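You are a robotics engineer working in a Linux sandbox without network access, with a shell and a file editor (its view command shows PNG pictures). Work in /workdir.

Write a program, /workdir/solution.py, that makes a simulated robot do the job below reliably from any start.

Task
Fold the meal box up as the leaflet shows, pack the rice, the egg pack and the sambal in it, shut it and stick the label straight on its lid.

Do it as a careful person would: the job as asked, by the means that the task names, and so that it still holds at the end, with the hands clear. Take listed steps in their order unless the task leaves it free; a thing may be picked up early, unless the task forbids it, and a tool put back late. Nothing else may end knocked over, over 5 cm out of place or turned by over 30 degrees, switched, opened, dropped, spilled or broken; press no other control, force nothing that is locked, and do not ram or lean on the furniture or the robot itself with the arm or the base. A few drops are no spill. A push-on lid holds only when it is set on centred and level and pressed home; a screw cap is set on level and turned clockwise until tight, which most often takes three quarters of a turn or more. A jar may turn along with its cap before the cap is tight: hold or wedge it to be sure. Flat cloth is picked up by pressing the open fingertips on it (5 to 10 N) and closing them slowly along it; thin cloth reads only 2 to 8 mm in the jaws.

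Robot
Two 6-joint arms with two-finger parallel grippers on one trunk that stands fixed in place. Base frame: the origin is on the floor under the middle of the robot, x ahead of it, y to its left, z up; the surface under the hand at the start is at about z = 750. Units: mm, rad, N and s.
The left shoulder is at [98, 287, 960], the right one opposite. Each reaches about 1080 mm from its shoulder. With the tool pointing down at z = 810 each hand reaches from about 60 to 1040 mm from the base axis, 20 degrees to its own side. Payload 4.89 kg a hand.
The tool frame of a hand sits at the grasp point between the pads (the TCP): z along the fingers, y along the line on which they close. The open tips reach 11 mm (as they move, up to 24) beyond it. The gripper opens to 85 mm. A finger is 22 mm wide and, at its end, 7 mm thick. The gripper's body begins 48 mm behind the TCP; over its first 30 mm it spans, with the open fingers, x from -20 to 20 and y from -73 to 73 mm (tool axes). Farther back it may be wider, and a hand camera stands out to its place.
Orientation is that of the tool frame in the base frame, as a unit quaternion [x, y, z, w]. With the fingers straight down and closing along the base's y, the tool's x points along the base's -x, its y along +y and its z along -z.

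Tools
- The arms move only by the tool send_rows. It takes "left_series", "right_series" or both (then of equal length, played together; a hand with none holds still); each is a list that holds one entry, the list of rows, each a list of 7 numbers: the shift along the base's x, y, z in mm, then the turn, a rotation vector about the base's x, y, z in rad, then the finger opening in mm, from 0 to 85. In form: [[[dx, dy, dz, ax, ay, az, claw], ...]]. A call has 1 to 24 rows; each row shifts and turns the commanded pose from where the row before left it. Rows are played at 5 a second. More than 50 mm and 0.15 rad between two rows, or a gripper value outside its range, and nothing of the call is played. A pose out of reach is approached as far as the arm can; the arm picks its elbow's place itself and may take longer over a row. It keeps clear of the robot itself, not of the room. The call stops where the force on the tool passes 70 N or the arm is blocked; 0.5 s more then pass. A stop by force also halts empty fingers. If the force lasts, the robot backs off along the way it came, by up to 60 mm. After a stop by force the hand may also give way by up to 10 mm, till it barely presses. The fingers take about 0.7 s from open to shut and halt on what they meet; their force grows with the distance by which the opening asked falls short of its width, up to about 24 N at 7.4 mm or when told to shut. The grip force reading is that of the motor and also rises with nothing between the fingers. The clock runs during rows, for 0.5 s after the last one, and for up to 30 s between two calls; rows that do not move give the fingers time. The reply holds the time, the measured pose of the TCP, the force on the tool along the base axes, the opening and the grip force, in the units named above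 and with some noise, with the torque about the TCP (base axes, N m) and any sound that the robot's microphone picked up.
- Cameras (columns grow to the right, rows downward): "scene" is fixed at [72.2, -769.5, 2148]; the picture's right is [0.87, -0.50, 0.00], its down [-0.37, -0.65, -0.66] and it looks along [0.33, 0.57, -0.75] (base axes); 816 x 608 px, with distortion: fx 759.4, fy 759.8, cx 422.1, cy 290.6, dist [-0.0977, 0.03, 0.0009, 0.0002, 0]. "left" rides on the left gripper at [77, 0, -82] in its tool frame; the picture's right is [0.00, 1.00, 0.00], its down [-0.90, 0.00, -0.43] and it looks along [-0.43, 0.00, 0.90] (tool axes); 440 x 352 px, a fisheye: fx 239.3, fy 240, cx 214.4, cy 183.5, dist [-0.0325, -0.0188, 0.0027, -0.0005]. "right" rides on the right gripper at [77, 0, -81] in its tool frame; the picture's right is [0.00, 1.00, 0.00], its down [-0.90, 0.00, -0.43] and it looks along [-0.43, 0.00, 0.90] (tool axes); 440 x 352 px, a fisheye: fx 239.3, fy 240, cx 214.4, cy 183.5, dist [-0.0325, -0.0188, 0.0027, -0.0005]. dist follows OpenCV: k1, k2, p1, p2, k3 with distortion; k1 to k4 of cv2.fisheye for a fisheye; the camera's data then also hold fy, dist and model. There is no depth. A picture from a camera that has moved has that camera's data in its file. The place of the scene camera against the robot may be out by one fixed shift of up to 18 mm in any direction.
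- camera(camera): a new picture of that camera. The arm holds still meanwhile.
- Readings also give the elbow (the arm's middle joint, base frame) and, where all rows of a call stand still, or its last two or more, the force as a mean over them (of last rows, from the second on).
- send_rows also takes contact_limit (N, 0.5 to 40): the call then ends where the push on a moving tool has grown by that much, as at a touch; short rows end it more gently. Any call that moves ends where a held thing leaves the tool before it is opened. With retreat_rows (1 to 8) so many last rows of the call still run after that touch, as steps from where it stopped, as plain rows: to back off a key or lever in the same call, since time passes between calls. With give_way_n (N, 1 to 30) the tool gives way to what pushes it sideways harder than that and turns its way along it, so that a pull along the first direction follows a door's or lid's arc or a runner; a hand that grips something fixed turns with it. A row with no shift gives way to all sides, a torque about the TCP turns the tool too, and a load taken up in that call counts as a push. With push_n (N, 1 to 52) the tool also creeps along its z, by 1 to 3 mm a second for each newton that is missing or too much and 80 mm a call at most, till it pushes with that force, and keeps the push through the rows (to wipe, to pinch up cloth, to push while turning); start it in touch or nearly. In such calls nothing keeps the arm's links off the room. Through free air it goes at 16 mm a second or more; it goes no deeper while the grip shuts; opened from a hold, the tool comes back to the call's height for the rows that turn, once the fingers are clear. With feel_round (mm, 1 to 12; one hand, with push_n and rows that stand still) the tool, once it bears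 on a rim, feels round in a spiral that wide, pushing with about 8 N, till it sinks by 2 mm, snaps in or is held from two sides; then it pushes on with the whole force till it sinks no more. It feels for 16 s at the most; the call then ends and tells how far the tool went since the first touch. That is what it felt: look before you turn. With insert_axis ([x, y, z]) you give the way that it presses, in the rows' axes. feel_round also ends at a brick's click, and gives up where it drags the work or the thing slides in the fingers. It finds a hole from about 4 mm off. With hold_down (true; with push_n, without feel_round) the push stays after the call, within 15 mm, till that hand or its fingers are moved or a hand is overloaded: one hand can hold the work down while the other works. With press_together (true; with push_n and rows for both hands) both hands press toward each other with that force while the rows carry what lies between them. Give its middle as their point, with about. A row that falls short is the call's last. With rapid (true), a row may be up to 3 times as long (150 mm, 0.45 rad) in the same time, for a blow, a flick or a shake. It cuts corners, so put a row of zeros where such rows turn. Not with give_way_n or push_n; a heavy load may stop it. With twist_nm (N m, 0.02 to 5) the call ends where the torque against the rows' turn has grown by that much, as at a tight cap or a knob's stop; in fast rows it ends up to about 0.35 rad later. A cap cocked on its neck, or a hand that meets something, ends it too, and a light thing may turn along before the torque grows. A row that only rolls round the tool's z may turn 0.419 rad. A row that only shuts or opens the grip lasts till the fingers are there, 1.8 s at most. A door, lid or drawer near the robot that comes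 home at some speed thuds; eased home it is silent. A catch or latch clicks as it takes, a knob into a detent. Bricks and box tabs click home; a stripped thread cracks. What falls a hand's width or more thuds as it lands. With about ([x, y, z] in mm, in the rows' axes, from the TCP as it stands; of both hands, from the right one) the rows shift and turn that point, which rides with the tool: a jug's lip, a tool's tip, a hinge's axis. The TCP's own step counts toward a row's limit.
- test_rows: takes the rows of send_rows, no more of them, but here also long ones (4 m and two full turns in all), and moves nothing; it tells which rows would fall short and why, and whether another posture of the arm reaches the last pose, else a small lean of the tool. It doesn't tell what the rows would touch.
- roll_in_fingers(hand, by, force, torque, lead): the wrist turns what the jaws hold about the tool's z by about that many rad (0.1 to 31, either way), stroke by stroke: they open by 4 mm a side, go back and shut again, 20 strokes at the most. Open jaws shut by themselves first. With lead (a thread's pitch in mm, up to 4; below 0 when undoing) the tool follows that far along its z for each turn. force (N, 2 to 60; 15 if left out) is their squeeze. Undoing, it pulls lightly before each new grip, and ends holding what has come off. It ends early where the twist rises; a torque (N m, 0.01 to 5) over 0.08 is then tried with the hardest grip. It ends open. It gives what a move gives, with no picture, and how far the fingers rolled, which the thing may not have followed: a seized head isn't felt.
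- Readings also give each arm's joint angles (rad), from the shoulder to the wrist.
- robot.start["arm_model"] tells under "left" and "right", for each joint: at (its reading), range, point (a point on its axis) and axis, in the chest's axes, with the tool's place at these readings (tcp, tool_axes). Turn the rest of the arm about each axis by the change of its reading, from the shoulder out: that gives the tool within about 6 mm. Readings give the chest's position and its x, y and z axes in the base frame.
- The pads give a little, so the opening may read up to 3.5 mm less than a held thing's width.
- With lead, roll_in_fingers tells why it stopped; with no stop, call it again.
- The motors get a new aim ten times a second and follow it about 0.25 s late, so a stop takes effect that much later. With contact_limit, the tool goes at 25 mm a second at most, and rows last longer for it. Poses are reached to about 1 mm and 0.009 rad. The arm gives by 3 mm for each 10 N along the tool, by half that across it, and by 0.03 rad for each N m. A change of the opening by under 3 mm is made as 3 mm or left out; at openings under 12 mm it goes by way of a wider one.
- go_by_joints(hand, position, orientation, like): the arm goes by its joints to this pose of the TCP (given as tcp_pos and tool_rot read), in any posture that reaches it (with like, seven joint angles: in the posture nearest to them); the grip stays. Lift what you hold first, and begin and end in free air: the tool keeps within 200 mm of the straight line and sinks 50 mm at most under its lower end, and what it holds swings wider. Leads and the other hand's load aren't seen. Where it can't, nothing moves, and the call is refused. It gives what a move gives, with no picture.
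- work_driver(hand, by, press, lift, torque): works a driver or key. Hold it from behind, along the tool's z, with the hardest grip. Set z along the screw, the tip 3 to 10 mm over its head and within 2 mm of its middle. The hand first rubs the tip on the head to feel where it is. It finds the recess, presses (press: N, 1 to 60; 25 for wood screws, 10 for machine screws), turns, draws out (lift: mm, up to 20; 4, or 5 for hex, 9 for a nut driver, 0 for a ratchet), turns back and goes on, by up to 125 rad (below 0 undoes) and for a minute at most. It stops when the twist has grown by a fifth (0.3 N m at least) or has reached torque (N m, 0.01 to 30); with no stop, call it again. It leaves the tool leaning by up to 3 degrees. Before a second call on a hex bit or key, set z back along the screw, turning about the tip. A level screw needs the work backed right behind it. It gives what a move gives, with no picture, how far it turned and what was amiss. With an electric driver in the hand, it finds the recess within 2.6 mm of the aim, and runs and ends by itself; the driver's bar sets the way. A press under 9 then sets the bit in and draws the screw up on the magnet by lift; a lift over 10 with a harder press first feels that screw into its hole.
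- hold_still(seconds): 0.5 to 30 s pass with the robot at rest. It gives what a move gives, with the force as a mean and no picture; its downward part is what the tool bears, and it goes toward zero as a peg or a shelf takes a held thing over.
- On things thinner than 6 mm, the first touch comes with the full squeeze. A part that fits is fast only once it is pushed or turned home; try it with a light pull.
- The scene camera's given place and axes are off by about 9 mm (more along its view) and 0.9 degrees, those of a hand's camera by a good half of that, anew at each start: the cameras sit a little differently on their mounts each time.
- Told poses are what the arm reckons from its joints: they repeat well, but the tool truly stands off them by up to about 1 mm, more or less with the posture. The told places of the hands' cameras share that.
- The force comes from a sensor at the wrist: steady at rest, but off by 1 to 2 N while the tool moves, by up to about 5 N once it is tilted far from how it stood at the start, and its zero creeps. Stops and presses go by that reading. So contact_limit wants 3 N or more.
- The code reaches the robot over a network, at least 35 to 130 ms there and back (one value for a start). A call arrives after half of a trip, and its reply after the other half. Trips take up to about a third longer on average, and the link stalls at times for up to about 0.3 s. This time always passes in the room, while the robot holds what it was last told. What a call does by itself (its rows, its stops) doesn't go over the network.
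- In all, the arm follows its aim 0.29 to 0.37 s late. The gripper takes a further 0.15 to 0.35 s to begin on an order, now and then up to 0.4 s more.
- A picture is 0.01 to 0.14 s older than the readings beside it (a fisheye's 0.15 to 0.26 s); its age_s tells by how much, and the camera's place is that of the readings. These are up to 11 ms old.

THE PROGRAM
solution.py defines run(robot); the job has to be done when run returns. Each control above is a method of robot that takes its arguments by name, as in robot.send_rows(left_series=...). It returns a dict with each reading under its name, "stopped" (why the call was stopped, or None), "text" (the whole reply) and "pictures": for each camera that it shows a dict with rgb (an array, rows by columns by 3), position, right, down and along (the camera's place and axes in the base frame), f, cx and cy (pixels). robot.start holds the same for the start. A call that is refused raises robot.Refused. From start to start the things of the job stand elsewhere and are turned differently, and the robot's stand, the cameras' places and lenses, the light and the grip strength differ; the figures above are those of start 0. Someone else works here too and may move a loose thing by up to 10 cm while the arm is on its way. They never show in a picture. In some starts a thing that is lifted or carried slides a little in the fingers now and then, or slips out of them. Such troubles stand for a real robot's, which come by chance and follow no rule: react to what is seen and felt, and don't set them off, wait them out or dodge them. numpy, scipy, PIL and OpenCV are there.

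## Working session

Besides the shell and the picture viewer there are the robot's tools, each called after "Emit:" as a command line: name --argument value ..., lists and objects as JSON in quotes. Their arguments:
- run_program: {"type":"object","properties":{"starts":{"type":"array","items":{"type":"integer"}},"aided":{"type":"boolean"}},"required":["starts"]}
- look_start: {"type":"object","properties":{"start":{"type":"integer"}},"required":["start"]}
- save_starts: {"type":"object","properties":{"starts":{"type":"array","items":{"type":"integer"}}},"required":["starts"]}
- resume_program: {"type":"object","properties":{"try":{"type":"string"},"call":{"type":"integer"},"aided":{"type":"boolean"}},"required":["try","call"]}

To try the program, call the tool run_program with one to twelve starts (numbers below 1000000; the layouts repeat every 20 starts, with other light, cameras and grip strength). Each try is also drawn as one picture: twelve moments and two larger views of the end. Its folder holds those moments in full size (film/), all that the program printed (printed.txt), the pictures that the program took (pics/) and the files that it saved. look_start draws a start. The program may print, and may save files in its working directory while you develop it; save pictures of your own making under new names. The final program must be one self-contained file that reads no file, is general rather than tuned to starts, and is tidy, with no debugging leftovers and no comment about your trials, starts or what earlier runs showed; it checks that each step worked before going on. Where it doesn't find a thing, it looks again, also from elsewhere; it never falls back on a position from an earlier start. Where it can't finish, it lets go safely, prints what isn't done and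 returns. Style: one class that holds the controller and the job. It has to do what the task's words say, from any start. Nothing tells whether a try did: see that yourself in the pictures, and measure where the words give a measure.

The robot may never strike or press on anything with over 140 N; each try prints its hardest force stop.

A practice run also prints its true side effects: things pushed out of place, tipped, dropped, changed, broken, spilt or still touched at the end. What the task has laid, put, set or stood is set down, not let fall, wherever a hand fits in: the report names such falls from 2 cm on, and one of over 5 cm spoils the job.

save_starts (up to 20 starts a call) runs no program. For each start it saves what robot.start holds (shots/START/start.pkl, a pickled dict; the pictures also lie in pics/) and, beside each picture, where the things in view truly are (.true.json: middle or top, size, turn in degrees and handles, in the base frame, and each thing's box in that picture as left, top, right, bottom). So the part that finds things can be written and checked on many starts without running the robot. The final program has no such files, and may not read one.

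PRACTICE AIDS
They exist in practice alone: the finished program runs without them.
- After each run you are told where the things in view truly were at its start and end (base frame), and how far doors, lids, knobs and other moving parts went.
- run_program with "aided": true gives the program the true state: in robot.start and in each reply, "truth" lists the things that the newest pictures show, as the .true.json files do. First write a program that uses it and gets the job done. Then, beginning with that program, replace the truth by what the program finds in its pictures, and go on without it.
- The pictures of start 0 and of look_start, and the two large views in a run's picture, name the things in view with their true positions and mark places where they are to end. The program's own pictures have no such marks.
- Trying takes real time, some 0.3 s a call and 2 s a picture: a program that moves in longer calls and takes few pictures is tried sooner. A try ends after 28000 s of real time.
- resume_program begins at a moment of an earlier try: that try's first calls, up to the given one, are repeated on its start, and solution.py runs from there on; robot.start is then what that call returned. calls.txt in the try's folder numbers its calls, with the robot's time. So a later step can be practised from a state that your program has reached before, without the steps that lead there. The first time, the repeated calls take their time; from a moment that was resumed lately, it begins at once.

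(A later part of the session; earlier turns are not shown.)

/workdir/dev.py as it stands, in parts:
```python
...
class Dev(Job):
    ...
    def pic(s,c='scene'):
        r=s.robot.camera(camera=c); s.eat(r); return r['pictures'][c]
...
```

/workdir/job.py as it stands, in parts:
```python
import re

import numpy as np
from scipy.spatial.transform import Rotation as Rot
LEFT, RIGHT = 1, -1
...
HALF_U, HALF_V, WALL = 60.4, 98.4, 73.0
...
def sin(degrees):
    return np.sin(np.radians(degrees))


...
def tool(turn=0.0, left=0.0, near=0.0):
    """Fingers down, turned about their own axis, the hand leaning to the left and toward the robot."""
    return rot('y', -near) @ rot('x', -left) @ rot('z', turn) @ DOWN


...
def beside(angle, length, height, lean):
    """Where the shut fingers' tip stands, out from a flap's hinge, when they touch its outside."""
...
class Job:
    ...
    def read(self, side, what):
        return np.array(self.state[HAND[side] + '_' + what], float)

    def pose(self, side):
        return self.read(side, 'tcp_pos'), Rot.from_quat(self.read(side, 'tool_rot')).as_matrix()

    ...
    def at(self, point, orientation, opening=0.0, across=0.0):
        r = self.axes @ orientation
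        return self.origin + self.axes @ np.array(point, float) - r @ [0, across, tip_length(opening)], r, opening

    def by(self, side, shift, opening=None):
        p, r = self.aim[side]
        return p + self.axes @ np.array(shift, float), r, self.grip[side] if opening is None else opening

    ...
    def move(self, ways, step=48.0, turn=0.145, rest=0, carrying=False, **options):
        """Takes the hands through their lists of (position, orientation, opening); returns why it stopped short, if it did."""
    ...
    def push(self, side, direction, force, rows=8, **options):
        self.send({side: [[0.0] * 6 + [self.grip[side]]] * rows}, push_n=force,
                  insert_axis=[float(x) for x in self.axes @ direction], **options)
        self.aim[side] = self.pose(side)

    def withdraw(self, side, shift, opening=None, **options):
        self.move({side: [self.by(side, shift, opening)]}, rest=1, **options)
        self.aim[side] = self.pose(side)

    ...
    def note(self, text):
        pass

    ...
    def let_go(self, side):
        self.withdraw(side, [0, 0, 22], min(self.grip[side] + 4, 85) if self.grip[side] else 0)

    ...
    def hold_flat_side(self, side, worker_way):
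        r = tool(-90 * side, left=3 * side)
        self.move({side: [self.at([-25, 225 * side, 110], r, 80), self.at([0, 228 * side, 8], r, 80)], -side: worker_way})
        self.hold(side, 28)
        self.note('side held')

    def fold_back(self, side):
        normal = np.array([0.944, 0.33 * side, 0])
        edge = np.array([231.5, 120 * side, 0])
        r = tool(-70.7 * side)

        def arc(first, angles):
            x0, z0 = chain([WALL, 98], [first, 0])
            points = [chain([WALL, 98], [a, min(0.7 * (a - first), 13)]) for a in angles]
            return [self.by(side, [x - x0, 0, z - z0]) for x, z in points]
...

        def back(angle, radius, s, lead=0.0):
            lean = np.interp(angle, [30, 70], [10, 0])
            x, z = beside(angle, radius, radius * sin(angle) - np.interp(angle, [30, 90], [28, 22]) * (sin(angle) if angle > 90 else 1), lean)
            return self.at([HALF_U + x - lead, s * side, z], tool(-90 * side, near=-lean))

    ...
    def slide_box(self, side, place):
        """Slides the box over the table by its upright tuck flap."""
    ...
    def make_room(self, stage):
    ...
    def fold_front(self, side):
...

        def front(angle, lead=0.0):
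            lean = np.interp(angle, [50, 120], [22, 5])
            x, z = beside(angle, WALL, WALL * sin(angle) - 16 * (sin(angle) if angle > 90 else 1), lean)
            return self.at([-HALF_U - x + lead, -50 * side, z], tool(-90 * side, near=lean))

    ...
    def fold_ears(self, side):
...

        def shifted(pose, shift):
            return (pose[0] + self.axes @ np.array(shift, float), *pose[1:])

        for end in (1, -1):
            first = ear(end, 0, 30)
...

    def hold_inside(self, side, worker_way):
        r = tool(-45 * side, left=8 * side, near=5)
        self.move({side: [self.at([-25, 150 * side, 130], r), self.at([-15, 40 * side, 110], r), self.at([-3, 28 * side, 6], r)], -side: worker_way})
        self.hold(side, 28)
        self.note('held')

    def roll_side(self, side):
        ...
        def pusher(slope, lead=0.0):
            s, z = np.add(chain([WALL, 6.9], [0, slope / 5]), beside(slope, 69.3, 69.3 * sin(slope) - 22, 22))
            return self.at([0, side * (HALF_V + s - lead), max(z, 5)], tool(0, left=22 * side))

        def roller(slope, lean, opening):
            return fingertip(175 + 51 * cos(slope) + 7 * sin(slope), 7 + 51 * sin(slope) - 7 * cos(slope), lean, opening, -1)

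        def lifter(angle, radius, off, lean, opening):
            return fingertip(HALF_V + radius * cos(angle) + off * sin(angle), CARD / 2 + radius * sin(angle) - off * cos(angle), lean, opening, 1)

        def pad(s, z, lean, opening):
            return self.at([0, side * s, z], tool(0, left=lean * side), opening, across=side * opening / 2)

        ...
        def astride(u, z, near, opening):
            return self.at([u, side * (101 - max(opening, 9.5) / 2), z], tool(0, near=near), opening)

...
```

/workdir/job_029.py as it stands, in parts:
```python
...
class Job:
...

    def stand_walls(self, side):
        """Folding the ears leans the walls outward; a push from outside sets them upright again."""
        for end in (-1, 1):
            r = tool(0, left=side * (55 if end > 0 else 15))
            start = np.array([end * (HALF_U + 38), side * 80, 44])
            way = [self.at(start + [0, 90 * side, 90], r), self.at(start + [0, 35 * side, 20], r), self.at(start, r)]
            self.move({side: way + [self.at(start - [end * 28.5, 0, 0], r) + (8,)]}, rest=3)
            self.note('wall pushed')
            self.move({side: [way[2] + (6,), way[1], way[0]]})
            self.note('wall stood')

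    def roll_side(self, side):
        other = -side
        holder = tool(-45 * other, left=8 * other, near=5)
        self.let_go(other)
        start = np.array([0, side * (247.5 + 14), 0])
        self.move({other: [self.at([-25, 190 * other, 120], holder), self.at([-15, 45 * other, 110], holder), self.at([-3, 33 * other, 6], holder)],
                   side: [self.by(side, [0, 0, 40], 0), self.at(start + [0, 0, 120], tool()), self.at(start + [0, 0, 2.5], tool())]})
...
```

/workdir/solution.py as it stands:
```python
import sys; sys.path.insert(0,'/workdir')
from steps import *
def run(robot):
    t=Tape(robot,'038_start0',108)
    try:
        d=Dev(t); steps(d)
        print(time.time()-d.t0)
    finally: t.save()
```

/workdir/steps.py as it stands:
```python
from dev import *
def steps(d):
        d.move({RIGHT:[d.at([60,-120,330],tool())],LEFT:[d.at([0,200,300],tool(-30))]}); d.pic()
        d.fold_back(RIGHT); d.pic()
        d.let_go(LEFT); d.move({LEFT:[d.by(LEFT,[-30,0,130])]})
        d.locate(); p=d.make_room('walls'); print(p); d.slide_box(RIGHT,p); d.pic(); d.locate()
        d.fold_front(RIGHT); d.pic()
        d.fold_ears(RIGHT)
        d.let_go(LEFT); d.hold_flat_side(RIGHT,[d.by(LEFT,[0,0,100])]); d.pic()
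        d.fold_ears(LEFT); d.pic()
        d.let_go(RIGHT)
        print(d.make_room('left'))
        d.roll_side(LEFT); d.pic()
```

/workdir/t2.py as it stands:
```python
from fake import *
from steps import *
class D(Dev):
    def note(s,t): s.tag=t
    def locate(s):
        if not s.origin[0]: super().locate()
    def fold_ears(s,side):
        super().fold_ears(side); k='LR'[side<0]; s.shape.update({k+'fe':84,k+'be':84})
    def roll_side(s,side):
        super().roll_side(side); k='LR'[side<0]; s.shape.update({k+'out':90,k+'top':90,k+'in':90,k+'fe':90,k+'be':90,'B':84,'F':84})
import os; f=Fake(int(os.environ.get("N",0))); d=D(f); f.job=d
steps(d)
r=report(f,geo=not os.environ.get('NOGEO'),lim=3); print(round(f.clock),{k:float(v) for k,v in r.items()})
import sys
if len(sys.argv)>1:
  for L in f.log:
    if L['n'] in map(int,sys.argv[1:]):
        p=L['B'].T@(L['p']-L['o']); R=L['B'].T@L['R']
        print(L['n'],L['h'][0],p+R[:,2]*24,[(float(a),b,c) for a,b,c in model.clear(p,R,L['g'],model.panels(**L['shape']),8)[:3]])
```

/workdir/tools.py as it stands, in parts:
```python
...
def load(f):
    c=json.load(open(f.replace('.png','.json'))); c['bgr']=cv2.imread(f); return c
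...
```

```bash
cd /workdir; cp job.py job_040.py; cat runs/031_start0/printed.txt | cut -c1-170; echo; cat runs/032_start0/printed.txt | cut -c1-170 | tail -14; echo;  cat runs/035_start0/printed.txt | cut -c1-170 | head -14
```

```text
[510.  60. -10.]
front done #47 t=108.5 |r [-100.6 -200.1 130.7] F[0.2 0.8 0. ] w0 | Lfe=-12 Rfe=-12
at ear #49 t=112.8 |r [104. -139.4 11.6] F[0.5 -0.3 1.2] w0 | 
ear #50 t=115.2 |r [25.4 -113. 18. ] F[0.7 -1.9 0.4] w0 | Rbe=74 box[-3. -0.5 1. ] yaw0 tilt0
ear #51 t=117.1 |r [34.3 -67.4 21.8] F[-0.7 -1.2 1.5] w0 | Rbe=151 B=75 box[-3. -0.5 1. ] yaw0 tilt0
ear held #52 t=120.6 | box[-3. -0.5 1. ] yaw0 tilt0
ear done #53 t=123.2 |r [6.8 -186.7 117. ] F[-0. -0.6 0.5] w0 | Rbe=86 box[-3. -0.5 1. ] yaw0 tilt0
at ear #54 t=125.5 |l [-0.8 227.7 -0.4] F[-2.5 -4.1 28.4] w86 |r [-103.8 -139.3 11.4] F[0.2 0.3 0.3] w0 | F=85 box[-3. -0.5 1. ] yaw0 tilt0
ear #55 t=128.5 |l [2.4 228.4 -0.4] F[-2.6 -2.3 28.1] w86 |r [-28.3 -115. 16.9] F[0.6 -1.8 0.3] w0 | Rfe=70 F=86 box[2. 0.3 1. ] yaw0 tilt0
ear #56 t=130.5 |r [-34.6 -67.6 20.4] F[1.2 -1.2 1.3] w0 | Rfe=153 F=78 box[2. 0.3 1. ] yaw0 tilt0
ear held #57 t=134.0 | box[2. 0.3 1. ] yaw0 tilt0
ear done #58 t=137.5 |r [-49.4 -187.7 116.6] F[0.4 -0.4 0.5] w0 | Rfe=87 box[2. 0.3 1. ] yaw0 tilt0
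     >> ['stopped in row 2 (left hand): the held thing left the tool; the commanded pose is now the measured one']
side held #62 t=147.1 |l [1.4 227.6 123.4] F[-0.2 -0.3 0.1] w84 |r [0. -228.5 0.3] F[-2.7 -3.9 29.7] w85 | box[2. 0.3 1. ] yaw0 tilt0
at ear #64 t=151.8 |l [104.1 139.9 11.5] F[-1.1 -0.5 3.3] w0 | Lbe=-20 box[2. 0.3 1. ] yaw0 tilt0
ear #65 t=155.0 |l [26.5 113.7 17.8] F[-0.5 0.5 2.8] w0 |r [-2.1 -228.7 -0. ] F[-2.5 -3.4 25.4] w86 | Lbe=73 B=82
ear #66 t=157.7 |l [34.5 67.6 20.7] F[-1.5 0.7 4.2] w0 |r [-2. -228.6 -0.9] F[-3.7 -2.2 27.3] w87 | Lbe=149 B=76
ear held #67 t=161.3 |r [-2.2 -228.7 -0.5] F[-1.9 -0.5 26. ] w86 | 
ear done #68 t=164.6 |l [7.6 186.3 117. ] F[-1. -0.4 2.8] w0 | Lbe=86
at ear #69 t=166.9 |l [-104. 139.6 11.1] F[-0.4 -0.9 1.4] w0 | 
ear #70 t=171.6 |l [-27.1 115.2 17. ] F[-1.8 0.2 1.2] w0 | Lfe=71 F=84 box[3. 0.5 1. ] yaw0 tilt0
ear #71 t=173.5 |l [-33.3 67.9 20.3] F[0.2 0.9 2.4] w0 | Lfe=152 F=78 box[3. 0.5 1. ] yaw0 tilt0
ear held #72 t=177.1 | box[3. 0.5 1. ] yaw0 tilt0
ear done #73 t=180.5 |l [-48.8 188.2 116.9] F[-0.7 -1. 1.6] w0 |r [-1.2 -228.4 0.3] F[-3.8 -2.2 28.5] w85 | Lfe=87 box[3. 0.5 1. ] yaw0 tilt0
     >> ['stopped in row 2 (right hand): the held thing left the tool; the commanded pose is now the measured one']
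None
held #78 t=188.3 |l [-0.1 261.4 2.3] F[0.1 -0.5 0.5] w0 |r [-2.7 -28.4 3.9] F[-4.3 -4.5 27.9] w0 | box[3. 0.5 0. ] yaw0 tilt0
landed #79 t=190.6 |l [-3.3 260.9 -0.2] F[1.3 -0.6 2.7] w0 |r [-5.6 -28.7 4. ] F[-4.4 -4.4 27.4] w0 | 
edge #80 t=193.2 |l [-3.2 253.6 -0.1] F[-0.6 12.7 1.9] w0 | 
side lift #81 t=196.9 |l [-3.3 216.8 63.4] F[-1.1 4.4 6.1] w0 | Lin=50 Ltop=11
side lifted #82 t=198.0 |l [-3.2 257. 51.8] F[0. -0.9 0.3] w0 | Lin=20 Ltop=-1
roll #84 t=201.5 |l [-0.1 208.2 44.9] F[-1.2 1.6 1.8] w0 | Lin=48 Ltop=12 Lout=6
roll #85 t=203.6 |l [-0.2 160.4 20.3] F[-1.1 1.6 3.4] w50 | Ltop=10 Lin=130 Lout=8
roll #86 t=204.8 |l [-0.1 152.5 19.3] F[-0.2 1.4 4.1] w50 | Lin=138 Ltop=8 Lout=6
roll #87 t=206.3 |l [0.4 146.2 41. ] F[-1.5 1.8 2.8] w50 | Lin=118 Lout=22
roll #88 t=209.0 |l [-0.9 78.3 65. ] F[0.3 0.1 2.4] w50 | Ltop=4 Lin=100 Lout=87 Lfe=89 Lbe=88
roll #89 t=211.1 |l [-0.2 78.4 43.7] F[0.5 -1. 1.9] w45 | Lin=125 Ltop=7 Lout=90 Lfe=90 Lbe=90
roll #90 t=212.2 |l [-0.1 81.6 36.3] F[-1.3 -14.5 14.2] w37 |r [-5.1 -28.4 4. ] F[-2.5 -2.3 26.2] w0 | Lin=123 Ltop=20
roll #91 t=214.1 |l [0.3 88.1 31.9] F[1.3 -19.2 8. ] w33 |r [-4.8 -25.4 4.2] F[-2.1 5.2 27.4] w0 | Lin=117 Ltop=33 B=77 box[0.4 4.1 0. ] yaw0 tilt0
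pinched #92 t=215.6 |l [0.4 88.7 31.1] F[-0.3 -15.9 7.3] w32 | Lin=116 Ltop=37 box[0.4 4.1 0. ] yaw0 tilt0
opened #93 t=218.8 |l [0.1 88.7 33.1] F[1.1 -1.8 2.3] w37 | Lin=113 B=78 box[0.4 4.1 0. ] yaw0 tilt0
rolled #94 t=220.3 |l [-20.8 154.5 149.3] F[0.1 -0.9 0.2] w36 | Lin=73 Ltop=18 Lfe=87 Lbe=86 box[0.4 4.1 0. ] yaw0 tilt0
273.93070101737976

[510.  60. -10.]
None
side lifted #82 t=198.0 |l [-3.2 257. 51.8] F[0. -0.9 0.3] w0 | Lin=20 Ltop=-1
low #84 t=201.9 |l [1.3 211. 21.1] F[-11.5 26.7 45. ] w0 |r [-5.5 -29.3 4. ] F[-1.9 -6. 26.2] w0 | Lin=62 lid=2
     >> ['stopped in row 1 (left hand): the force on the tool passed its limit at 70 N (the readings are from after the stop); the commanded pose is now the measured one'
corner #85 t=203.3 |l [3.1 201.3 26.3] F[-0.8 1.4 5.1] w0 |r [-4.7 -29.3 4.5] F[-1. 0.3 3.2] w0 | Lin=65 Ltop=4 box[1.3 -1.8 0. ] yaw-1 tilt0
corner #86 t=204.6 |l [0.3 185.6 1.8] F[0.6 3.7 5. ] w0 |r [-4.3 -29.2 4.5] F[-0.1 -1.4 4.7] w0 | Lin=37 Ltop=-0 box[2.9 -50.2 0. ] yaw0 tilt0
corner #87 t=205.7 |l [0.3 179.3 5.7] F[-0. 4.7 5.3] w0 | Lin=40 box[2.2 -58.4 0. ] yaw0 tilt0
corner #88 t=206.8 |l [-0. 176.7 6.7] F[1. 4.4 5.3] w0 | box[2.6 -61.3 0. ] yaw0 tilt0
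corner #89 t=207.7 |l [-0.1 173.8 7.5] F[0.3 5.1 4.9] w0 | Lin=41 box[2.3 -65.5 0. ] yaw0 tilt0
off #91 t=208.9 |l [-0.1 213.8 11.3] F[-0.6 -1. 1.4] w0 | Lin=33 box[2.3 -65.5 0. ] yaw0 tilt0
29.581469774246216

[510.  60. -10.]
None
side lifted #82 t=198.0 |l [-3.2 257. 51.8] F[0. -0.9 0.3] w0 | Lin=20 Ltop=-1
pushed #85 t=205.0 |l [-0.2 185.8 47.3] F[-0.7 0.8 2. ] w50 |r [-5.6 -28.8 3.9] F[-6.6 -7.1 41.4] w0 | Lin=37 Ltop=7 Lout=6
low #86 t=206.7 |l [0.2 173. 8.7] F[-0.4 0.8 2.9] w24 | Lin=46 Ltop=10 Lout=4
corner #87 t=208.3 |l [-0.4 166.7 7.7] F[0. 7.6 2.9] w25 | Lin=57 Ltop=13 Lout=1
corner #88 t=209.5 |l [-0.2 165.4 7.5] F[-0. 12.9 2.3] w26 | Lin=61 Ltop=14
corner #89 t=211.3 |l [0.2 164.4 8.1] F[0.2 18.5 2.8] w28 | Lin=63 Ltop=17 Lout=3
corner #90 t=212.4 |l [0.7 162.9 8.6] F[1.9 21.8 2.9] w29 | Lin=56 Ltop=30
corner #91 t=213.5 |l [0.7 158.4 8.7] F[0.2 19.7 1.1] w29 |r [-5.2 -29.1 3.9] F[-5.2 -8.8 42.1] w0 | Lin=11 Ltop=79 Lout=1
corner #92 t=216.1 |l [0.7 157.8 8.7] F[2.4 18.1 1.5] w28 | Lin=7 Ltop=84
off #93 t=217.5 |l [-0.7 185.1 96.4] F[-1. -1. 0.7] w50 | Lin=24 Ltop=43
61.335659980773926
```

```bash
cd /workdir; python - <<'E'
s=open('job.py').read()
a=s.index("        def pad(s, z, lean, opening):")
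s=s[:a]+'''        def astride(z, near, opening):
            return self.at([0, side * (99.7 - max(opening, 9.5) / 2), z], tool(0, near=near), opening)

        self.move({side: [pusher(20, -12)]})
        way = [pusher(a) for a in (20, 28, 38, 50)]
        way += [roller(*p) for p in ((62, 22, 24), (72, 22, 24), (85, 25, 24), (100, 29, 30), (115, 35, 38), (130, 40, 46))]
        way += [lifter(0, 86, -3.5, 40, 50), lifter(0, 82, -1.9, 40, 50), lifter(0, 78.5, -1.9, 40, 50)]
        self.move({side: way}, step=14)
        self.note('rolled over')
        way = [lifter(*p, 50) for p in ((3, 78, -1, 40), (7, 77.5, 0.5, 42), (12, 76.5, 2.5, 45), (20, 74, 4.6, 48), (32, 71, 4.6, 50),
                                        (45, 68, 4.6, 48), (60, 65, 4.6, 42), (74, 62, 4.6, 32), (86, 58, 4.6, 18), (88, 52, 4.6, 8))]
        self.move({side: way + [astride(45, 15, 48)]}, step=14)
        self.note('raised')
        self.let_go(-side)
        self.move({-side: [self.by(-side, [-10, -20 * side, 90]), self.by(-side, [-30, -150 * side, 140])]})
        self.note('holder gone')
        for z, opening in ((32, 36), (26, 24), (22, 14), (18, 8), (14, 8), (10, 8), (6, 8), (2, 8), (-2, 8), (-5, 8)):
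            self.move({side: [astride(z, 15, opening)]}, step=14, rest=1)
            self.note('down')
            if 'click' in self.state['text']:
                break
        self.withdraw(side, [0, 0, 22], 50)
        self.note('opened')
        self.move({side: [self.by(side, [-10, 0, 80]), self.by(side, [-20, 60 * side, 130])]})
        self.note('rolled')
'''
open('job.py','w').write(s)
E
sed -i "s/Tape(robot,'038_start0',108)/Tape(robot,'031_start0',82)/" solution.py; python - <<'E'
import pickle
t=pickle.load(open('/workdir/runs/031_start0/tape.pkl','rb'))
print([(i,x[2]['stopped'][:30]) for i,x in enumerate(t) if x[2].get('stopped')])
E
```

```text
[(25, 'stopped in row 2 (left hand): '), (59, 'stopped in row 2 (left hand): '), (75, 'stopped in row 2 (right hand):')]
```

Emit:
resume_program --try "031_start0" --call 82 --aided true

```text
start 0: the program ran to its end; ended at 229 s after 18 calls; force stops 0; side effects: none; picture: runs/041_start0/film.png
truly, at the start (base frame, mm): meal box middle [505.0, 119.0, 751.0], turned -92.0 degrees; rice middle [712.0, 333.0, 768.0], turned 15.0 degrees; meal box inside top [509.0, 119.0, 753.0], turned -92.0 degrees; egg pack middle [690.0, 415.0, 768.0], turned 15.0 degrees; sambal middle [670.0, 493.0, 767.0], turned 15.0 degrees; label middle [673.0, -202.0, 825.0], turned -94.0 degrees; meal box right back ear middle [596.0, -6.0, 751.0], turned to 0.0 degrees (shut 90.0, open 0.0); meal box right outer wall middle [500.0, -16.0, 751.0], turned to -0.0 degrees (shut 90.0, open 0.0); meal box right wall top middle [499.0, -56.0, 751.0], turned to 0.0 degrees (shut 90.0, open 0.0); meal box right inner wall middle [498.0, -95.0, 751.0], turned to 0.0 degrees (shut 90.0, open 0.0);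 meal board middle [689.0, 420.0, 765.0], turned 15.0 degrees; meal box right lid wing middle [693.0, -2.0, 751.0], turned to 0.0 degrees (shut 90.0, open 0.0); meal box left inner wall middle [512.0, 333.0, 751.0], turned to 0.0 degrees (shut 90.0, open 0.0); meal box back wall middle [602.0, 116.0, 751.0], turned to -0.0 degrees (shut 90.0, open 0.0); meal box right front ear middle [405.0, 0.0, 751.0], turned to -0.0 degrees (shut 90.0, open 0.0); meal box left wall top middle [511.0, 294.0, 751.0], turned to 0.0 degrees (shut 90.0, open 0.0)
truly, at the end (base frame, mm): meal box middle [481.0, 102.0, 751.0], turned -102.0 degrees; rice middle [712.0, 333.0, 768.0], turned 15.0 degrees; meal box inside top [485.0, 101.0, 753.0], turned -102.0 degrees; egg pack middle [690.0, 415.0, 768.0], turned 15.0 degrees; sambal middle [670.0, 493.0, 767.0], turned 15.0 degrees; label middle [673.0, -202.0, 825.0], turned -94.0 degrees; meal box left lid wing middle [590.0, 196.0, 880.0], turned to -0.0 degrees (shut 90.0, open 0.0); meal box left inner wall middle [504.0, 214.0, 831.0], turned to 72.5 degrees (shut 90.0, open 0.0); meal box left wall top middle [511.0, 244.0, 811.0], turned to 29.2 degrees (shut 90.0, open 0.0); meal box left back ear middle [542.0, 188.0, 792.0], turned to 85.7 degrees (shut 90.0, open 0.0); meal box right lid wing middle [544.0, -28.0, 881.0], turned to 0.9 degrees (shut 90.0, open 0.0); meal box left front ear middle [463.0, 204.0, 790.0], turned to 86.7 degrees (shut 90.0, open 0.0); meal box left outer wall middle [506.0, 221.0, 780.0], turned to 50.5 degrees (shut 90.0, open 0.0); meal box lid middle [567.0, 84.0, 881.0], turned to 1.7 degrees (shut 90.0, open 0.0); meal box tuck flap middle [585.0, 80.0, 971.0], turned to 0.2 degrees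 (shut 90.0, open 0.0); meal box right inner wall middle [438.0, -108.0, 753.0], turned to 1.1 degrees (shut 90.0, open 0.0)
truly, parts that move: meal box right back ear turns from 90 (shut) to 0 (open) degrees: 0 at the start, 0 to 86.1 on the way, 86.1 at the end; meal box right outer wall turns from 90 (shut) to 0 (open) degrees: -0 at the start, -0 to -0 on the way, 0 at the end; meal box right wall top turns from 90 (shut) to 0 (open) degrees: 0 at the start, 0 to 0 on the way, 0 at the end; meal box right inner wall turns from 90 (shut) to 0 (open) degrees: 0 at the start, 0 to 1.1 on the way, 1.1 at the end; meal box right lid wing turns from 90 (shut) to 0 (open) degrees: 0 at the start, 0 to 0.9 on the way, 0.9 at the end; meal box left inner wall turns from 90 (shut) to 0 (open) degrees: 0 at the start, 0 to 137.9 on the way, 72.5 at the end; meal box back wall turns from 90 (shut) to 0 (open) degrees: -0 at the start, -0 to 81.1 on the way, 81.1 at the end; meal box right front ear turns from 90 (shut) to 0 (open) degrees: -0 at the start, -0 to 87.1 on the way, 86.9 at the end
[510.  60. -10.]
None
side lifted #82 t=198.0 |l [-3.2 257. 51.8] F[0. -0.9 0.3] w0 | Lin=20 Ltop=-1
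rolled over #84 t=203.4 |l [0.1 152.5 19.3] F[-0.7 0.7 3.6] w50 | Lin=138 Ltop=8 Lout=7
raised #85 t=207.8 |l [-0.1 75.4 45.7] F[0.7 0.8 1.4] w48 | Lin=124 Ltop=7 Lout=90 Lfe=90 Lbe=90
holder gone #87 t=210.7 |l [0.3 75.3 45. ] F[-0.2 -0.9 -0.4] w48 |r [-36.5 -178.5 154.3] F[0.1 0.1 -0.6] w0 | lid=2
down #88 t=212.5 |l [1.3 81.5 36.7] F[-0.7 -1.1 9.1] w41 | Lin=121 Ltop=21 box[-0.3 2. 0. ] yaw-1 tilt0
down #89 t=213.6 |l [1.3 84.6 34.1] F[-0.6 -7.5 15.7] w38 | Lin=118 Ltop=28 box[-0.6 4. 0. ] yaw-1 tilt0
down #90 t=215.4 |l [1.8 89.3 31.3] F[-0.9 -6.9 19. ] w35 | Lin=115 Ltop=35 B=77 box[-0.1 7.1 0. ] yaw-1 tilt0
down #91 t=217.2 |l [1.8 91.6 28.6] F[-0.5 -8. 23.7] w31 | Ltop=41 box[-0.1 7.1 0. ] yaw-1 tilt0
down #92 t=218.4 |l [2. 92.5 27.2] F[-3.6 -4.1 30.1] w29 | Lin=114 Ltop=44 B=78 box[-0.1 7.1 0. ] yaw-1 tilt0
down #93 t=219.5 |l [1.9 93.5 25.6] F[-2.7 -0.7 35.3] w27 | Ltop=47 F=79 box[-0.1 7.1 0. ] yaw-1 tilt0
down #94 t=220.7 |l [2.3 94.6 21.6] F[-2.2 2.8 35.7] w24 | Ltop=49 B=79 box[-0.1 7.1 0. ] yaw-1 tilt0
down #95 t=222.7 |l [2.2 96.6 15.7] F[-3. 7.3 32.3] w20 | Lin=116 Ltop=54 F=80 box[-0.1 7.1 0. ] yaw-1 tilt0
down #96 t=224.5 |l [2.7 96.2 12.1] F[-0.8 8.8 33.1] w20 | Ltop=55 B=80 box[0. 6.1 0. ] yaw-1 tilt0
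down #97 t=225.7 |l [2.6 97.6 11.7] F[-2.3 10.9 37.1] w17 | Lin=117 F=81 box[0. 6.1 0. ] yaw-1 tilt0
opened #98 t=227.4 |l [-0.7 94.3 20.3] F[-0. -1. -0.2] w51 | Lin=109 Lout=89 Ltop=42 Lbe=89 box[-2.6 9.7 0. ] yaw-1 tilt0
rolled #99 t=229.0 |l [-20.3 154.9 150.4] F[0. -1.4 -0.6] w50 | Lin=72 Ltop=29 Lbe=86 Lfe=87 Lout=50 Rin=1 box[-40.2 36.2 0. ] yaw-3 tilt0
111.06299090385437
```

```bash
cd /workdir; python - <<'E'
s=open('job.py').read()
# poses behind the back wall and before the front wall become methods
a=s.index("        def back(angle, radius, s, lead=0.0):"); b=s.index("        self.let_go(-side)\n        self.hold_flat_side(-side, [back(22")
s=s[:a]+"        back = partial(self.behind_lid, side)\n"+s[b:]
a=s.index("        def front(angle, lead=0.0):"); b=s.index("        self.let_go(-side)\n        self.hold_flat_side(-side, [front(19")
s=s[:a]+"        front = partial(self.before_front, side)\n"+s[b:]
s=s.replace("    def fold_back(self, side):",'''    def behind_lid(self, side, angle, radius=176, s=114, lead=0.0):
        lean = np.interp(angle, [30, 70], [10, 0])
        x, z = beside(angle, radius, radius * sin(angle) - np.interp(angle, [30, 90], [28, 22]) * (sin(angle) if angle > 90 else 1), lean)
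        return self.at([HALF_U + x - lead, s * side, z], tool(-90 * side, near=-lean))

    def before_front(self, side, angle, lead=0.0):
        lean = np.interp(angle, [50, 120], [22, 5])
        x, z = beside(angle, WALL, WALL * sin(angle) - 16 * (sin(angle) if angle > 90 else 1), lean)
        return self.at([-HALF_U - x + lead, -50 * side, z], tool(-90 * side, near=lean))

    def shifted(self, pose, shift):
        return (pose[0] + self.axes @ np.array(shift, float), *pose[1:])

    def fold_back(self, side):''')
s=s.replace('''        def shifted(pose, shift):
            return (pose[0] + self.axes @ np.array(shift, float), *pose[1:])

''','        shifted = self.shifted\n')
s=s.replace("import re\n","import re\nfrom functools import partial\n",1)
s=s.replace("    def hold_inside(self",'''    def stand_walls(self, side):
        """Pushes the front and back walls upright, so that the ears lie low enough for a side wall to roll over them."""
        self.locate()
        first = self.before_front(side, 70, -8)
        self.move({side: [self.shifted(first, [-15, 170 * side, 70]), self.shifted(first, [-5, 0, 50]), first]})
        self.move({side: [self.before_front(side, a) for a in (78, 85, 91)]}, rest=4)
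        self.note('front stood')
        last, first = self.before_front(side, 72), self.behind_lid(side, 70, lead=-10)
        self.move({side: [self.before_front(side, 82), last, self.shifted(last, [0, 0, 50]), self.shifted(last, [0, 250 * side, 90]),
                          self.shifted(first, [0, 90 * side, 10]), first]})
        self.move({side: [self.behind_lid(side, a) for a in (76, 82, 87, 92)]}, rest=4)
        self.note('back stood')
        last = self.behind_lid(side, 74)
        self.move({side: [self.behind_lid(side, a) for a in (87, 81)] + [last, self.shifted(last, [0, 90 * side, 0])]})
        self.note('stood')

    def hold_inside(self''')
a=s.index("        for z, opening in ((32, 36)"); b=s.index("        self.withdraw(side, [0, 0, 22], 50)")
s=s[:a]+'''        wall = 99.7
        for z, opening in ((33, 36), (26, 26), (21, 16), (17, 8), (13, 8), (9, 8), (5, 8), (1, 8), (-2, 8), (-5, 8)):
            width = max(opening, self.read(side, 'gripper_width') - 10, 9.5)
            self.move({side: [self.at([0, side * (wall - width / 2), z], tool(0, near=15), opening)]}, step=14, rest=1)
            self.note('down')
            wall += 0.35 * max(side * self.read(side, 'force') @ self.axes[:, 1], 0)
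            if 'click' in self.state['text']:
                break
'''+s[b:]
open('job.py','w').write(s)
s=open('steps.py').read()
s=s.replace("d.fold_ears(LEFT); d.pic()","d.fold_ears(LEFT); d.pic(); d.stand_walls(LEFT)")
open('steps.py','w').write(s)
E
sed -i "s/Tape(robot,'031_start0',82)/Tape(robot,'031_start0',74)/" solution.py; sed -n 70,78p runs/031_start0/calls.txt; python t2.py | tail -3 | cut -c1-3000
```

```text
70 171.6 s send_rows
71 173.5 s send_rows
72 177.1 s hold_still
73 180.5 s send_rows
74 180.6 s camera
75 181.5 s send_rows
76 182.7 s send_rows
77 186.0 s send_rows
78 188.3 s send_rows
[510.  60. -10.]
[530.  50.   0.]
208 {(28, 'back done', 'r', 'foll+/tuck'): 1.0, (29, 'tuck held', 'r', 'foll+/tuck'): -0.4, (54, 'at ear', 'r', 'foll+/Rfe'): -0.9, (54, 'at ear', 'r', 'link+/Rfe'): -0.3, (54, 'at ear', 'r', 'coup+/Rfe'): -0.4, (54, 'at ear', 'r', 'link-/Rfe'): 2.9, (68, 'at ear', 'l', 'foll-/Lfe'): -0.9, (68, 'at ear', 'l', 'link-/Lfe'): -0.3, (68, 'at ear', 'l', 'coup-/Lfe'): -0.4, (68, 'at ear', 'l', 'link+/Lfe'): 2.9, (76, 'front stood', 'l', 'box/tuck'): 2.3, (90, 'holder gone', 'l', 'link+/Lfe'): 1.7, (91, 'down', 'l', 'link+/Lfe'): 1.5, (92, 'down', 'l', 'link+/Lfe'): 0.7, (92, 'down', 'l', 'foll+/Lfe'): 2.8, (93, 'down', 'l', 'link+/Lfe'): -0.9, (93, 'down', 'l', 'foll+/Lfe'): 2.0, (94, 'down', 'l', 'link+/Lfe'): -0.9, (94, 'down', 'l', 'foll+/Lfe'): 2.1, (95, 'down', 'l', 'link+/Lfe'): -0.9, (95, 'down', 'l', 'foll+/Lfe'): 1.9, (95, 'down', 'l', 'link+/Lbe'): 2.7, (96, 'down', 'l', 'link+/Lfe'): -1.0, (96, 'down', 'l', 'foll+/Lfe'): 1.9, (96, 'down', 'l', 'link+/Lbe'): 2.4, (97, 'down', 'l', 'link+/Lfe'): -1.1, (97, 'down', 'l', 'palm/Lfe'): -0.1, (97, 'down', 'l', 'foll+/Lfe'): 1.9, (97, 'down', 'l', 'link+/Lbe'): 2.1, (98, 'down', 'l', 'link+/Lfe'):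 -1.1, (98, 'down', 'l', 'palm/Lfe'): -0.1, (98, 'down', 'l', 'foll+/Lfe'): 1.9, (98, 'down', 'l', 'link+/Lbe'): 1.9, (99, 'down', 'l', 'link+/Lfe'): -1.0, (99, 'down', 'l', 'palm/Lfe'): -0.2, (99, 'down', 'l', 'link+/Lbe'): 1.7, (99, 'down', 'l', 'foll+/Lfe'): 1.9}
```

```bash
cd /workdir; python - <<'E'
s=open('job.py').read()
s=s.replace("return self.at([HALF_U + x - lead, s * side, z], tool(-90 * side, near=-lean))","return self.at([HALF_U + x - lead, s * side, z], tool(-90 * side, left=side * np.interp(s, [114, 120], [0, 12]), near=-lean))")
s=s.replace("def behind_lid(self, side, angle, radius=176, s=114, lead=0.0)","def behind_lid(self, side, angle, radius=176, s=120, lead=0.0)")
open('job.py','w').write(s)
E
python t2.py | tail -1 | grep -o "(7[0-9][^:]*:[^,]*"
```

```text
(no output)
```

Emit:
resume_program --try "031_start0" --call 74 --aided true

```text
start 0: the program ran to its end; ended at 246 s after 28 calls; force stops 0; side effects: none; picture: runs/042_start0/film.png
truly, at the start (base frame, mm): meal box middle [505.0, 119.0, 751.0], turned -92.0 degrees; rice middle [712.0, 333.0, 768.0], turned 15.0 degrees; meal box inside top [509.0, 119.0, 753.0], turned -92.0 degrees; egg pack middle [690.0, 415.0, 768.0], turned 15.0 degrees; sambal middle [670.0, 493.0, 767.0], turned 15.0 degrees; label middle [673.0, -202.0, 825.0], turned -94.0 degrees; meal box right back ear middle [596.0, -6.0, 751.0], turned to 0.0 degrees (shut 90.0, open 0.0); meal box right outer wall middle [500.0, -16.0, 751.0], turned to -0.0 degrees (shut 90.0, open 0.0); meal box right wall top middle [499.0, -56.0, 751.0], turned to 0.0 degrees (shut 90.0, open 0.0); meal box right inner wall middle [498.0, -95.0, 751.0], turned to 0.0 degrees (shut 90.0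, open 0.0); meal board middle [689.0, 420.0, 765.0], turned 15.0 degrees; meal box right lid wing middle [693.0, -2.0, 751.0], turned to 0.0 degrees (shut 90.0, open 0.0); meal box left inner wall middle [512.0, 333.0, 751.0], turned to 0.0 degrees (shut 90.0, open 0.0); meal box back wall middle [602.0, 116.0, 751.0], turned to -0.0 degrees (shut 90.0, open 0.0); meal box right front ear middle [405.0, 0.0, 751.0], turned to -0.0 degrees (shut 90.0, open 0.0); meal box left wall top middle [511.0, 294.0, 751.0], turned to 0.0 degrees (shut 90.0, open 0.0)
truly, at the end (base frame, mm): meal box middle [515.0, 61.0, 751.0], turned -99.0 degrees; rice middle [712.0, 333.0, 768.0], turned 15.0 degrees; meal box inside top [519.0, 60.0, 753.0], turned -99.0 degrees; egg pack middle [690.0, 415.0, 768.0], turned 15.0 degrees; sambal middle [670.0, 493.0, 767.0], turned 15.0 degrees; label middle [673.0, -202.0, 825.0], turned -94.0 degrees; meal box left lid wing middle [596.0, 164.0, 883.0], turned to 0.2 degrees (shut 90.0, open 0.0); meal box left wall top middle [530.0, 155.0, 825.0], turned to 79.7 degrees (shut 90.0, open 0.0); meal box right lid wing middle [560.0, -62.0, 883.0], turned to 0.9 degrees (shut 90.0, open 0.0); meal box left front ear middle [495.0, 160.0, 788.0], turned to 89.5 degrees (shut 90.0, open 0.0); meal box left outer wall middle [530.0, 158.0, 788.0], turned to 89.7 degrees (shut 90.0, open 0.0); meal box left inner wall middle [529.0, 151.0, 790.0], turned to 99.6 degrees (shut 90.0, open 0.0); meal box left back ear middle [564.0, 149.0, 788.0], turned to 89.5 degrees (shut 90.0, open 0.0); meal box right front ear middle [465.0, -29.0, 788.0], turned to 86.8 degrees (shut 90.0, open 0.0); meal box right back ear middle [534.0, -40.0,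 788.0], turned to 85.9 degrees (shut 90.0, open 0.0); meal box right wall top middle [487.0, -112.0, 752.0], turned to -0.1 degrees (shut 90.0, open 0.0)
truly, parts that move: meal box right back ear turns from 90 (shut) to 0 (open) degrees: 0 at the start, -18.7 to 151.2 on the way, 85.9 at the end; meal box right outer wall turns from 90 (shut) to 0 (open) degrees: -0 at the start, -0 to 0.1 on the way, 0 at the end; meal box right wall top turns from 90 (shut) to 0 (open) degrees: 0 at the start, -0.2 to 0.1 on the way, -0.1 at the end; meal box right inner wall turns from 90 (shut) to 0 (open) degrees: 0 at the start, 0 to 0.2 on the way, 0.2 at the end; meal box right lid wing turns from 90 (shut) to 0 (open) degrees: 0 at the start, 0 to 1 on the way, 0.9 at the end; meal box left inner wall turns from 90 (shut) to 0 (open) degrees: 0 at the start, 0 to 138.5 on the way, 99.6 at the end; meal box back wall turns from 90 (shut) to 0 (open) degrees: -0 at the start, -0 to 87.4 on the way, 87.4 at the end; meal box right front ear turns from 90 (shut) to 0 (open) degrees: -0 at the start, -11.9 to 153.1 on the way, 86.8 at the end
[510.  60. -10.]
front stood #76 t=189.2 |l [-71.7 -49.9 57. ] F[-0.5 -0.7 -0.3] w0 |r [-4.3 -228.8 0.3] F[-4.8 -3. 33.8] w85 | F=91 lid=2
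back stood #78 t=198.2 |l [69.4 120.5 154. ] F[0.6 -0.4 0.9] w0 |r [-4.5 -228.8 -0.2] F[-3.5 -1.7 29.9] w86 | 
stood #79 t=201.3 |l [122.7 210.3 146.3] F[-0. -1.1 0.5] w0 | 
None
held #82 t=209.2 |l [-0.3 260.8 2.8] F[0.3 -0.5 0.4] w0 |r [-2.2 -28. 3.8] F[-4.6 -4.8 27.4] w0 | F=86 B=87
landed #83 t=211.3 |l [-0.9 261.4 -0.2] F[-0.3 -1.2 4.6] w0 | 
edge #84 t=213.8 |l [0.3 253.8 -0.2] F[1. 11. 4.2] w0 | 
side lift #85 t=217.5 |l [0.1 217.3 63.3] F[0.7 4.4 5. ] w0 | Lin=50 Ltop=12
side lifted #86 t=218.7 |l [-0.2 257.3 50.8] F[0.3 -0.8 0.4] w0 | Lin=20 Ltop=-1
rolled over #88 t=223.7 |l [0. 152.7 20. ] F[-0.5 1.5 3. ] w50 | Lin=137 Ltop=8 Lout=8
raised #89 t=228.3 |l [0. 75.3 47.4] F[0.8 1.1 2.6] w48 | Lin=122 Ltop=7 Lout=90 Lfe=90 Lbe=90
holder gone #91 t=231.1 |l [-0.1 75.1 45.3] F[-0. -0.5 -0.1] w48 |r [-33.3 -177.6 153.9] F[0.6 0.1 -0.3] w0 | Lin=125 Lout=89 box[0.3 -2. 0. ] yaw0 tilt0
down #92 t=232.9 |l [-0. 80.9 34. ] F[1.2 -0.3 1.3] w36 | Lin=138 Ltop=8 B=86
down #93 t=234.1 |l [0.4 85.6 28.8] F[0.6 -2.2 3.9] w28 | Lin=136 Lout=90 Ltop=20
down #94 t=235.9 |l [0.2 90.6 23.2] F[0.5 1.3 4.2] w19 | Lin=127 Ltop=42 box[-1. -0.2 0. ] yaw-1 tilt0
down #95 t=237.0 |l [0.1 94.4 20.6] F[-1.8 -2.1 7.4] w11 | Lin=123 Ltop=55
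down #96 t=239.0 |l [0.3 94.9 14.1] F[0.2 -0.2 2.8] w10 | Lin=120 Ltop=60
down #97 t=240.2 |l [0.1 95.1 11.7] F[-0.4 -0.2 6.7] w9 | 
down #98 t=241.3 |l [0.5 95.3 11.1] F[-1.3 0.3 14.9] w9 | Lin=118 Ltop=62
     >> ['heard: click, click']
down #99 t=242.4 |l [0.4 95.4 8.9] F[-3. 0.1 18.8] w9 | Lin=100 Ltop=81 F=87 B=87
opened #100 t=244.2 |l [-0.7 95.2 26.5] F[0.1 -1. -0.2] w50 | Ltop=80
rolled #101 t=245.7 |l [-20.8 154.8 157. ] F[-0.2 -0.9 0. ] w50 | 
190.23943042755127
```

```bash
cd /workdir; python - <<'E'
s=open('job.py').read()
a=s.index("        wall = 99.7\n"); b=s.index("        self.withdraw(side, [0, 0, 22], 50)")
s=s[:a]+'''        self.move({side: [astride(z, 15, opening) for z, opening in ((39, 42), (33, 36), (29, 31), (26, 26), (23, 21), (21, 16), (19, 12), (17, 8), (14, 8), (11, 8))]})
        self.note('down')
        self.push(side, [0, 0, -1], 32, rows=9)
        self.note('pressed')
'''+s[b:]
open('job.py','w').write(s)
s=open('steps.py').read()
s+='''        d.locate(); p=d.make_room('right'); print(p); d.slide_box(RIGHT,p)
        d.roll_side(RIGHT); d.pic()
'''
open('steps.py','w').write(s)
E
sed -i "s/Tape(robot,'031_start0',74)/Tape(robot,'042_start0',91)/" solution.py; python t2.py | tail -1 | grep -o "(1[0-9][0-9][^:]*:[^,]*" | grep -v "link\|foll"
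```

```text
(no output)
```

Emit:
resume_program --try "042_start0" --call 91 --aided true

```text
start 0: the program ran to its end; ended at 290 s after 26 calls; force stops 0; side effects: none; picture: runs/043_start0/film.png
truly, at the start (base frame, mm): meal box middle [505.0, 119.0, 751.0], turned -92.0 degrees; rice middle [712.0, 333.0, 768.0], turned 15.0 degrees; meal box inside top [509.0, 119.0, 753.0], turned -92.0 degrees; egg pack middle [690.0, 415.0, 768.0], turned 15.0 degrees; sambal middle [670.0, 493.0, 767.0], turned 15.0 degrees; label middle [673.0, -202.0, 825.0], turned -94.0 degrees; meal box right back ear middle [596.0, -6.0, 751.0], turned to 0.0 degrees (shut 90.0, open 0.0); meal box right outer wall middle [500.0, -16.0, 751.0], turned to -0.0 degrees (shut 90.0, open 0.0); meal box right wall top middle [499.0, -56.0, 751.0], turned to 0.0 degrees (shut 90.0, open 0.0); meal box right inner wall middle [498.0, -95.0, 751.0], turned to 0.0 degrees (shut 90.0, open 0.0); meal board middle [689.0, 420.0, 765.0], turned 15.0 degrees; meal box right lid wing middle [693.0, -2.0, 751.0], turned to 0.0 degrees (shut 90.0, open 0.0); meal box left inner wall middle [512.0, 333.0, 751.0], turned to 0.0 degrees (shut 90.0, open 0.0); meal box back wall middle [602.0, 116.0, 751.0], turned to -0.0 degrees (shut 90.0, open 0.0); meal box right front ear middle [405.0, 0.0, 751.0], turned to -0.0 degrees (shut 90.0, open 0.0); meal box left wall top middle [511.0, 294.0, 751.0], turned to 0.0 degrees (shut 90.0, open 0.0)
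truly, at the end (base frame, mm): meal box middle [530.0, 52.0, 751.0], turned -92.0 degrees; rice middle [712.0, 333.0, 768.0], turned 15.0 degrees; meal box inside top [534.0, 52.0, 753.0], turned -92.0 degrees; egg pack middle [690.0, 415.0, 768.0], turned 15.0 degrees; sambal middle [670.0, 493.0, 767.0], turned 15.0 degrees; label middle [673.0, -202.0, 825.0], turned -94.0 degrees; meal box right lid wing middle [590.0, -65.0, 883.0], turned to 0.9 degrees (shut 90.0, open 0.0); meal box right wall top middle [527.0, -43.0, 825.0], turned to 78.6 degrees (shut 90.0, open 0.0); meal box left inner wall middle [535.0, 174.0, 825.0], turned to 74.2 degrees (shut 90.0, open 0.0); meal box left lid wing middle [599.0, 164.0, 883.0], turned to 0.2 degrees (shut 90.0, open 0.0); meal box left wall top middle [536.0, 205.0, 804.0], turned to 34.2 degrees (shut 90.0, open 0.0); meal box right front ear middle [492.0, -42.0, 788.0], turned to 89.5 degrees (shut 90.0, open 0.0); meal box right outer wall middle [527.0, -47.0, 788.0], turned to 89.7 degrees (shut 90.0, open 0.0); meal box right inner wall middle [527.0, -40.0, 790.0], turned to 100.7 degrees (shut 90.0, open 0.0); meal box right back ear middle [562.0, -45.0, 788.0], turned to 89.5 degrees (shut 90.0, open 0.0); meal box left front ear middle [499.0, 150.0, 788.0], turned to 86.2 degrees (shut 90.0, open 0.0)
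truly, parts that move: meal box right back ear turns from 90 (shut) to 0 (open) degrees: 0 at the start, 0 to 90 on the way, 89.5 at the end; meal box right outer wall turns from 90 (shut) to 0 (open) degrees: -0 at the start, -0 to 90.3 on the way, 89.7 at the end; meal box right wall top turns from 90 (shut) to 0 (open) degrees: 0 at the start, -0.2 to 79.3 on the way, 78.6 at the end; meal box right inner wall turns from 90 (shut) to 0 (open) degrees: 0 at the start, 0 to 137.6 on the way, 100.7 at the end; meal box right lid wing turns from 90 (shut) to 0 (open) degrees: 0 at the start, 0 to 0.9 on the way, 0.9 at the end; meal box left inner wall turns from 90 (shut) to 0 (open) degrees: 0 at the start, 0 to 136.9 on the way, 74.2 at the end; meal box back wall turns from 90 (shut) to 0 (open) degrees: -0 at the start, -0 to 87.3 on the way, 87.3 at the end; meal box right front ear turns from 90 (shut) to 0 (open) degrees: -0 at the start, -0 to 90 on the way, 89.5 at the end
[510.  60. -10.]
None
holder gone #91 t=231.1 |l [-0.1 75.1 45.3] F[-0. -0.5 -0.1] w48 |r [-33.3 -177.6 153.9] F[0.6 0.1 -0.3] w0 | Lin=125 Lout=89 box[0.3 -2. 0. ] yaw0 tilt0
down #92 t=235.5 |l [0.1 95.2 14.1] F[-0.5 -0.7 8.7] w9 | Lout=90 Lin=120 Ltop=60 B=86
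pressed #93 t=238.0 |l [0.8 95.3 10.6] F[-5.2 3. 30.6] w9 | Lin=111 Ltop=69
opened #94 t=239.8 |l [-0.8 94.6 23.3] F[-0.3 -1.3 -0.2] w50 | Lin=104 Lout=88 Ltop=47 box[-1.6 9.9 0. ] yaw0 tilt0
rolled #95 t=241.3 |l [-20.7 154.3 152.6] F[0.5 -1. -0.2] w50 | Lin=75 Ltop=34 Lfe=87 Lout=51 Lbe=86 Rtop=1 box[-9.8 4.5 0. ] yaw-1 tilt0
[530.  50.   0.]
tuck held #98 t=246.8 |l [-13.5 149.8 152.6] F[0.5 -1.2 -0.2] w50 |r [76.9 0.2 214.2] F[0.4 0.3 0. ] w3 | B=84
slid #99 t=248.3 |l [-11.3 165.8 152.6] F[0.2 -1.5 -0.3] w50 | tuck=1 B=82 box[-5. 0. 1.] yaw0 tilt0
slid #101 t=252.0 |r [67.1 -190.2 284.3] F[0.1 0.4 0.1] w60 | box[-4. 0. 0.] yaw0 tilt0
held #103 t=258.0 |l [-3.1 27.8 3.9] F[-6.3 1.3 27.4] w0 |r [-2.1 -260.9 2.6] F[0. 0.3 -0.5] w0 | Rin=1 Lbe=84 Lout=42 Lin=82 Ltop=36 box[3. 2. 0.] yaw-1 tilt0
landed #104 t=260.1 |l [-6.5 25.7 3.9] F[-6.1 1.4 27.7] w0 |r [-0.1 -263.5 -0.1] F[1.4 0.2 2.4] w0 | 
edge #105 t=262.7 |r [0.1 -254.5 0. ] F[-0.1 -12.8 2.9] w0 | box[0. 0. 0.] yaw-1 tilt0
side lift #106 t=266.4 |r [0.4 -216.3 61.9] F[1.6 -1.6 0.5] w0 | Rin=48 Rtop=15 box[1. 0. 0.] yaw-1 tilt0
side lifted #107 t=267.5 |r [-0.4 -257.6 52.2] F[-0.1 0.9 0.1] w0 | Rin=20 Rtop=0 box[1. 0. 0.] yaw-1 tilt0
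rolled over #109 t=272.6 |r [0.4 -153. 19.3] F[0.4 -2.6 2.4] w51 | Rin=138 Rtop=8 Rout=8 Lin=75
raised #110 t=277.6 |l [-7.5 25.6 3.9] F[-4.6 1.3 27.5] w0 |r [0.7 -75.8 45.7] F[0.4 -0.3 1.2] w48 | Rin=124 Rtop=7 Rout=90 Rfe=90 Rbe=90
holder gone #112 t=280.6 |l [-37.7 175.4 154.9] F[-0.6 -1.3 0.2] w0 | Rin=125 Rout=89 Ltop=34
down #113 t=284.0 |r [1.3 -95.4 12.5] F[1.1 -1.2 4.3] w9 | Rout=90 Rin=120 Rtop=60
pressed #114 t=286.5 |r [1.2 -95. 8.8] F[-5.1 -4. 29.8] w9 | Rin=101 Rtop=79
     >> ['heard: click, click']
opened #115 t=288.3 |r [0.1 -95.4 20.9] F[-0.3 0.7 -0.9] w50 | F=88 B=87
rolled #116 t=290.0 |r [-20.1 -154.6 151.2] F[-0.3 0.9 -1.2] w50 | 
128.8627941608429
```

```bash
cd /workdir; sed -i "s/self.push(side, \[0, 0, -1\], 32, rows=9)/self.push(side, [0, 0, -1], 45, rows=10)/" job.py; sed -i "s/Tape(robot,'042_start0',91)/Tape(robot,'043_start0',92)/" solution.py; cat >> steps.py <<'E'
        d.move({RIGHT:[d.at([-60,-20,300],tool(0))]}); d.pic('right')
E
```

```text
(no output)
```

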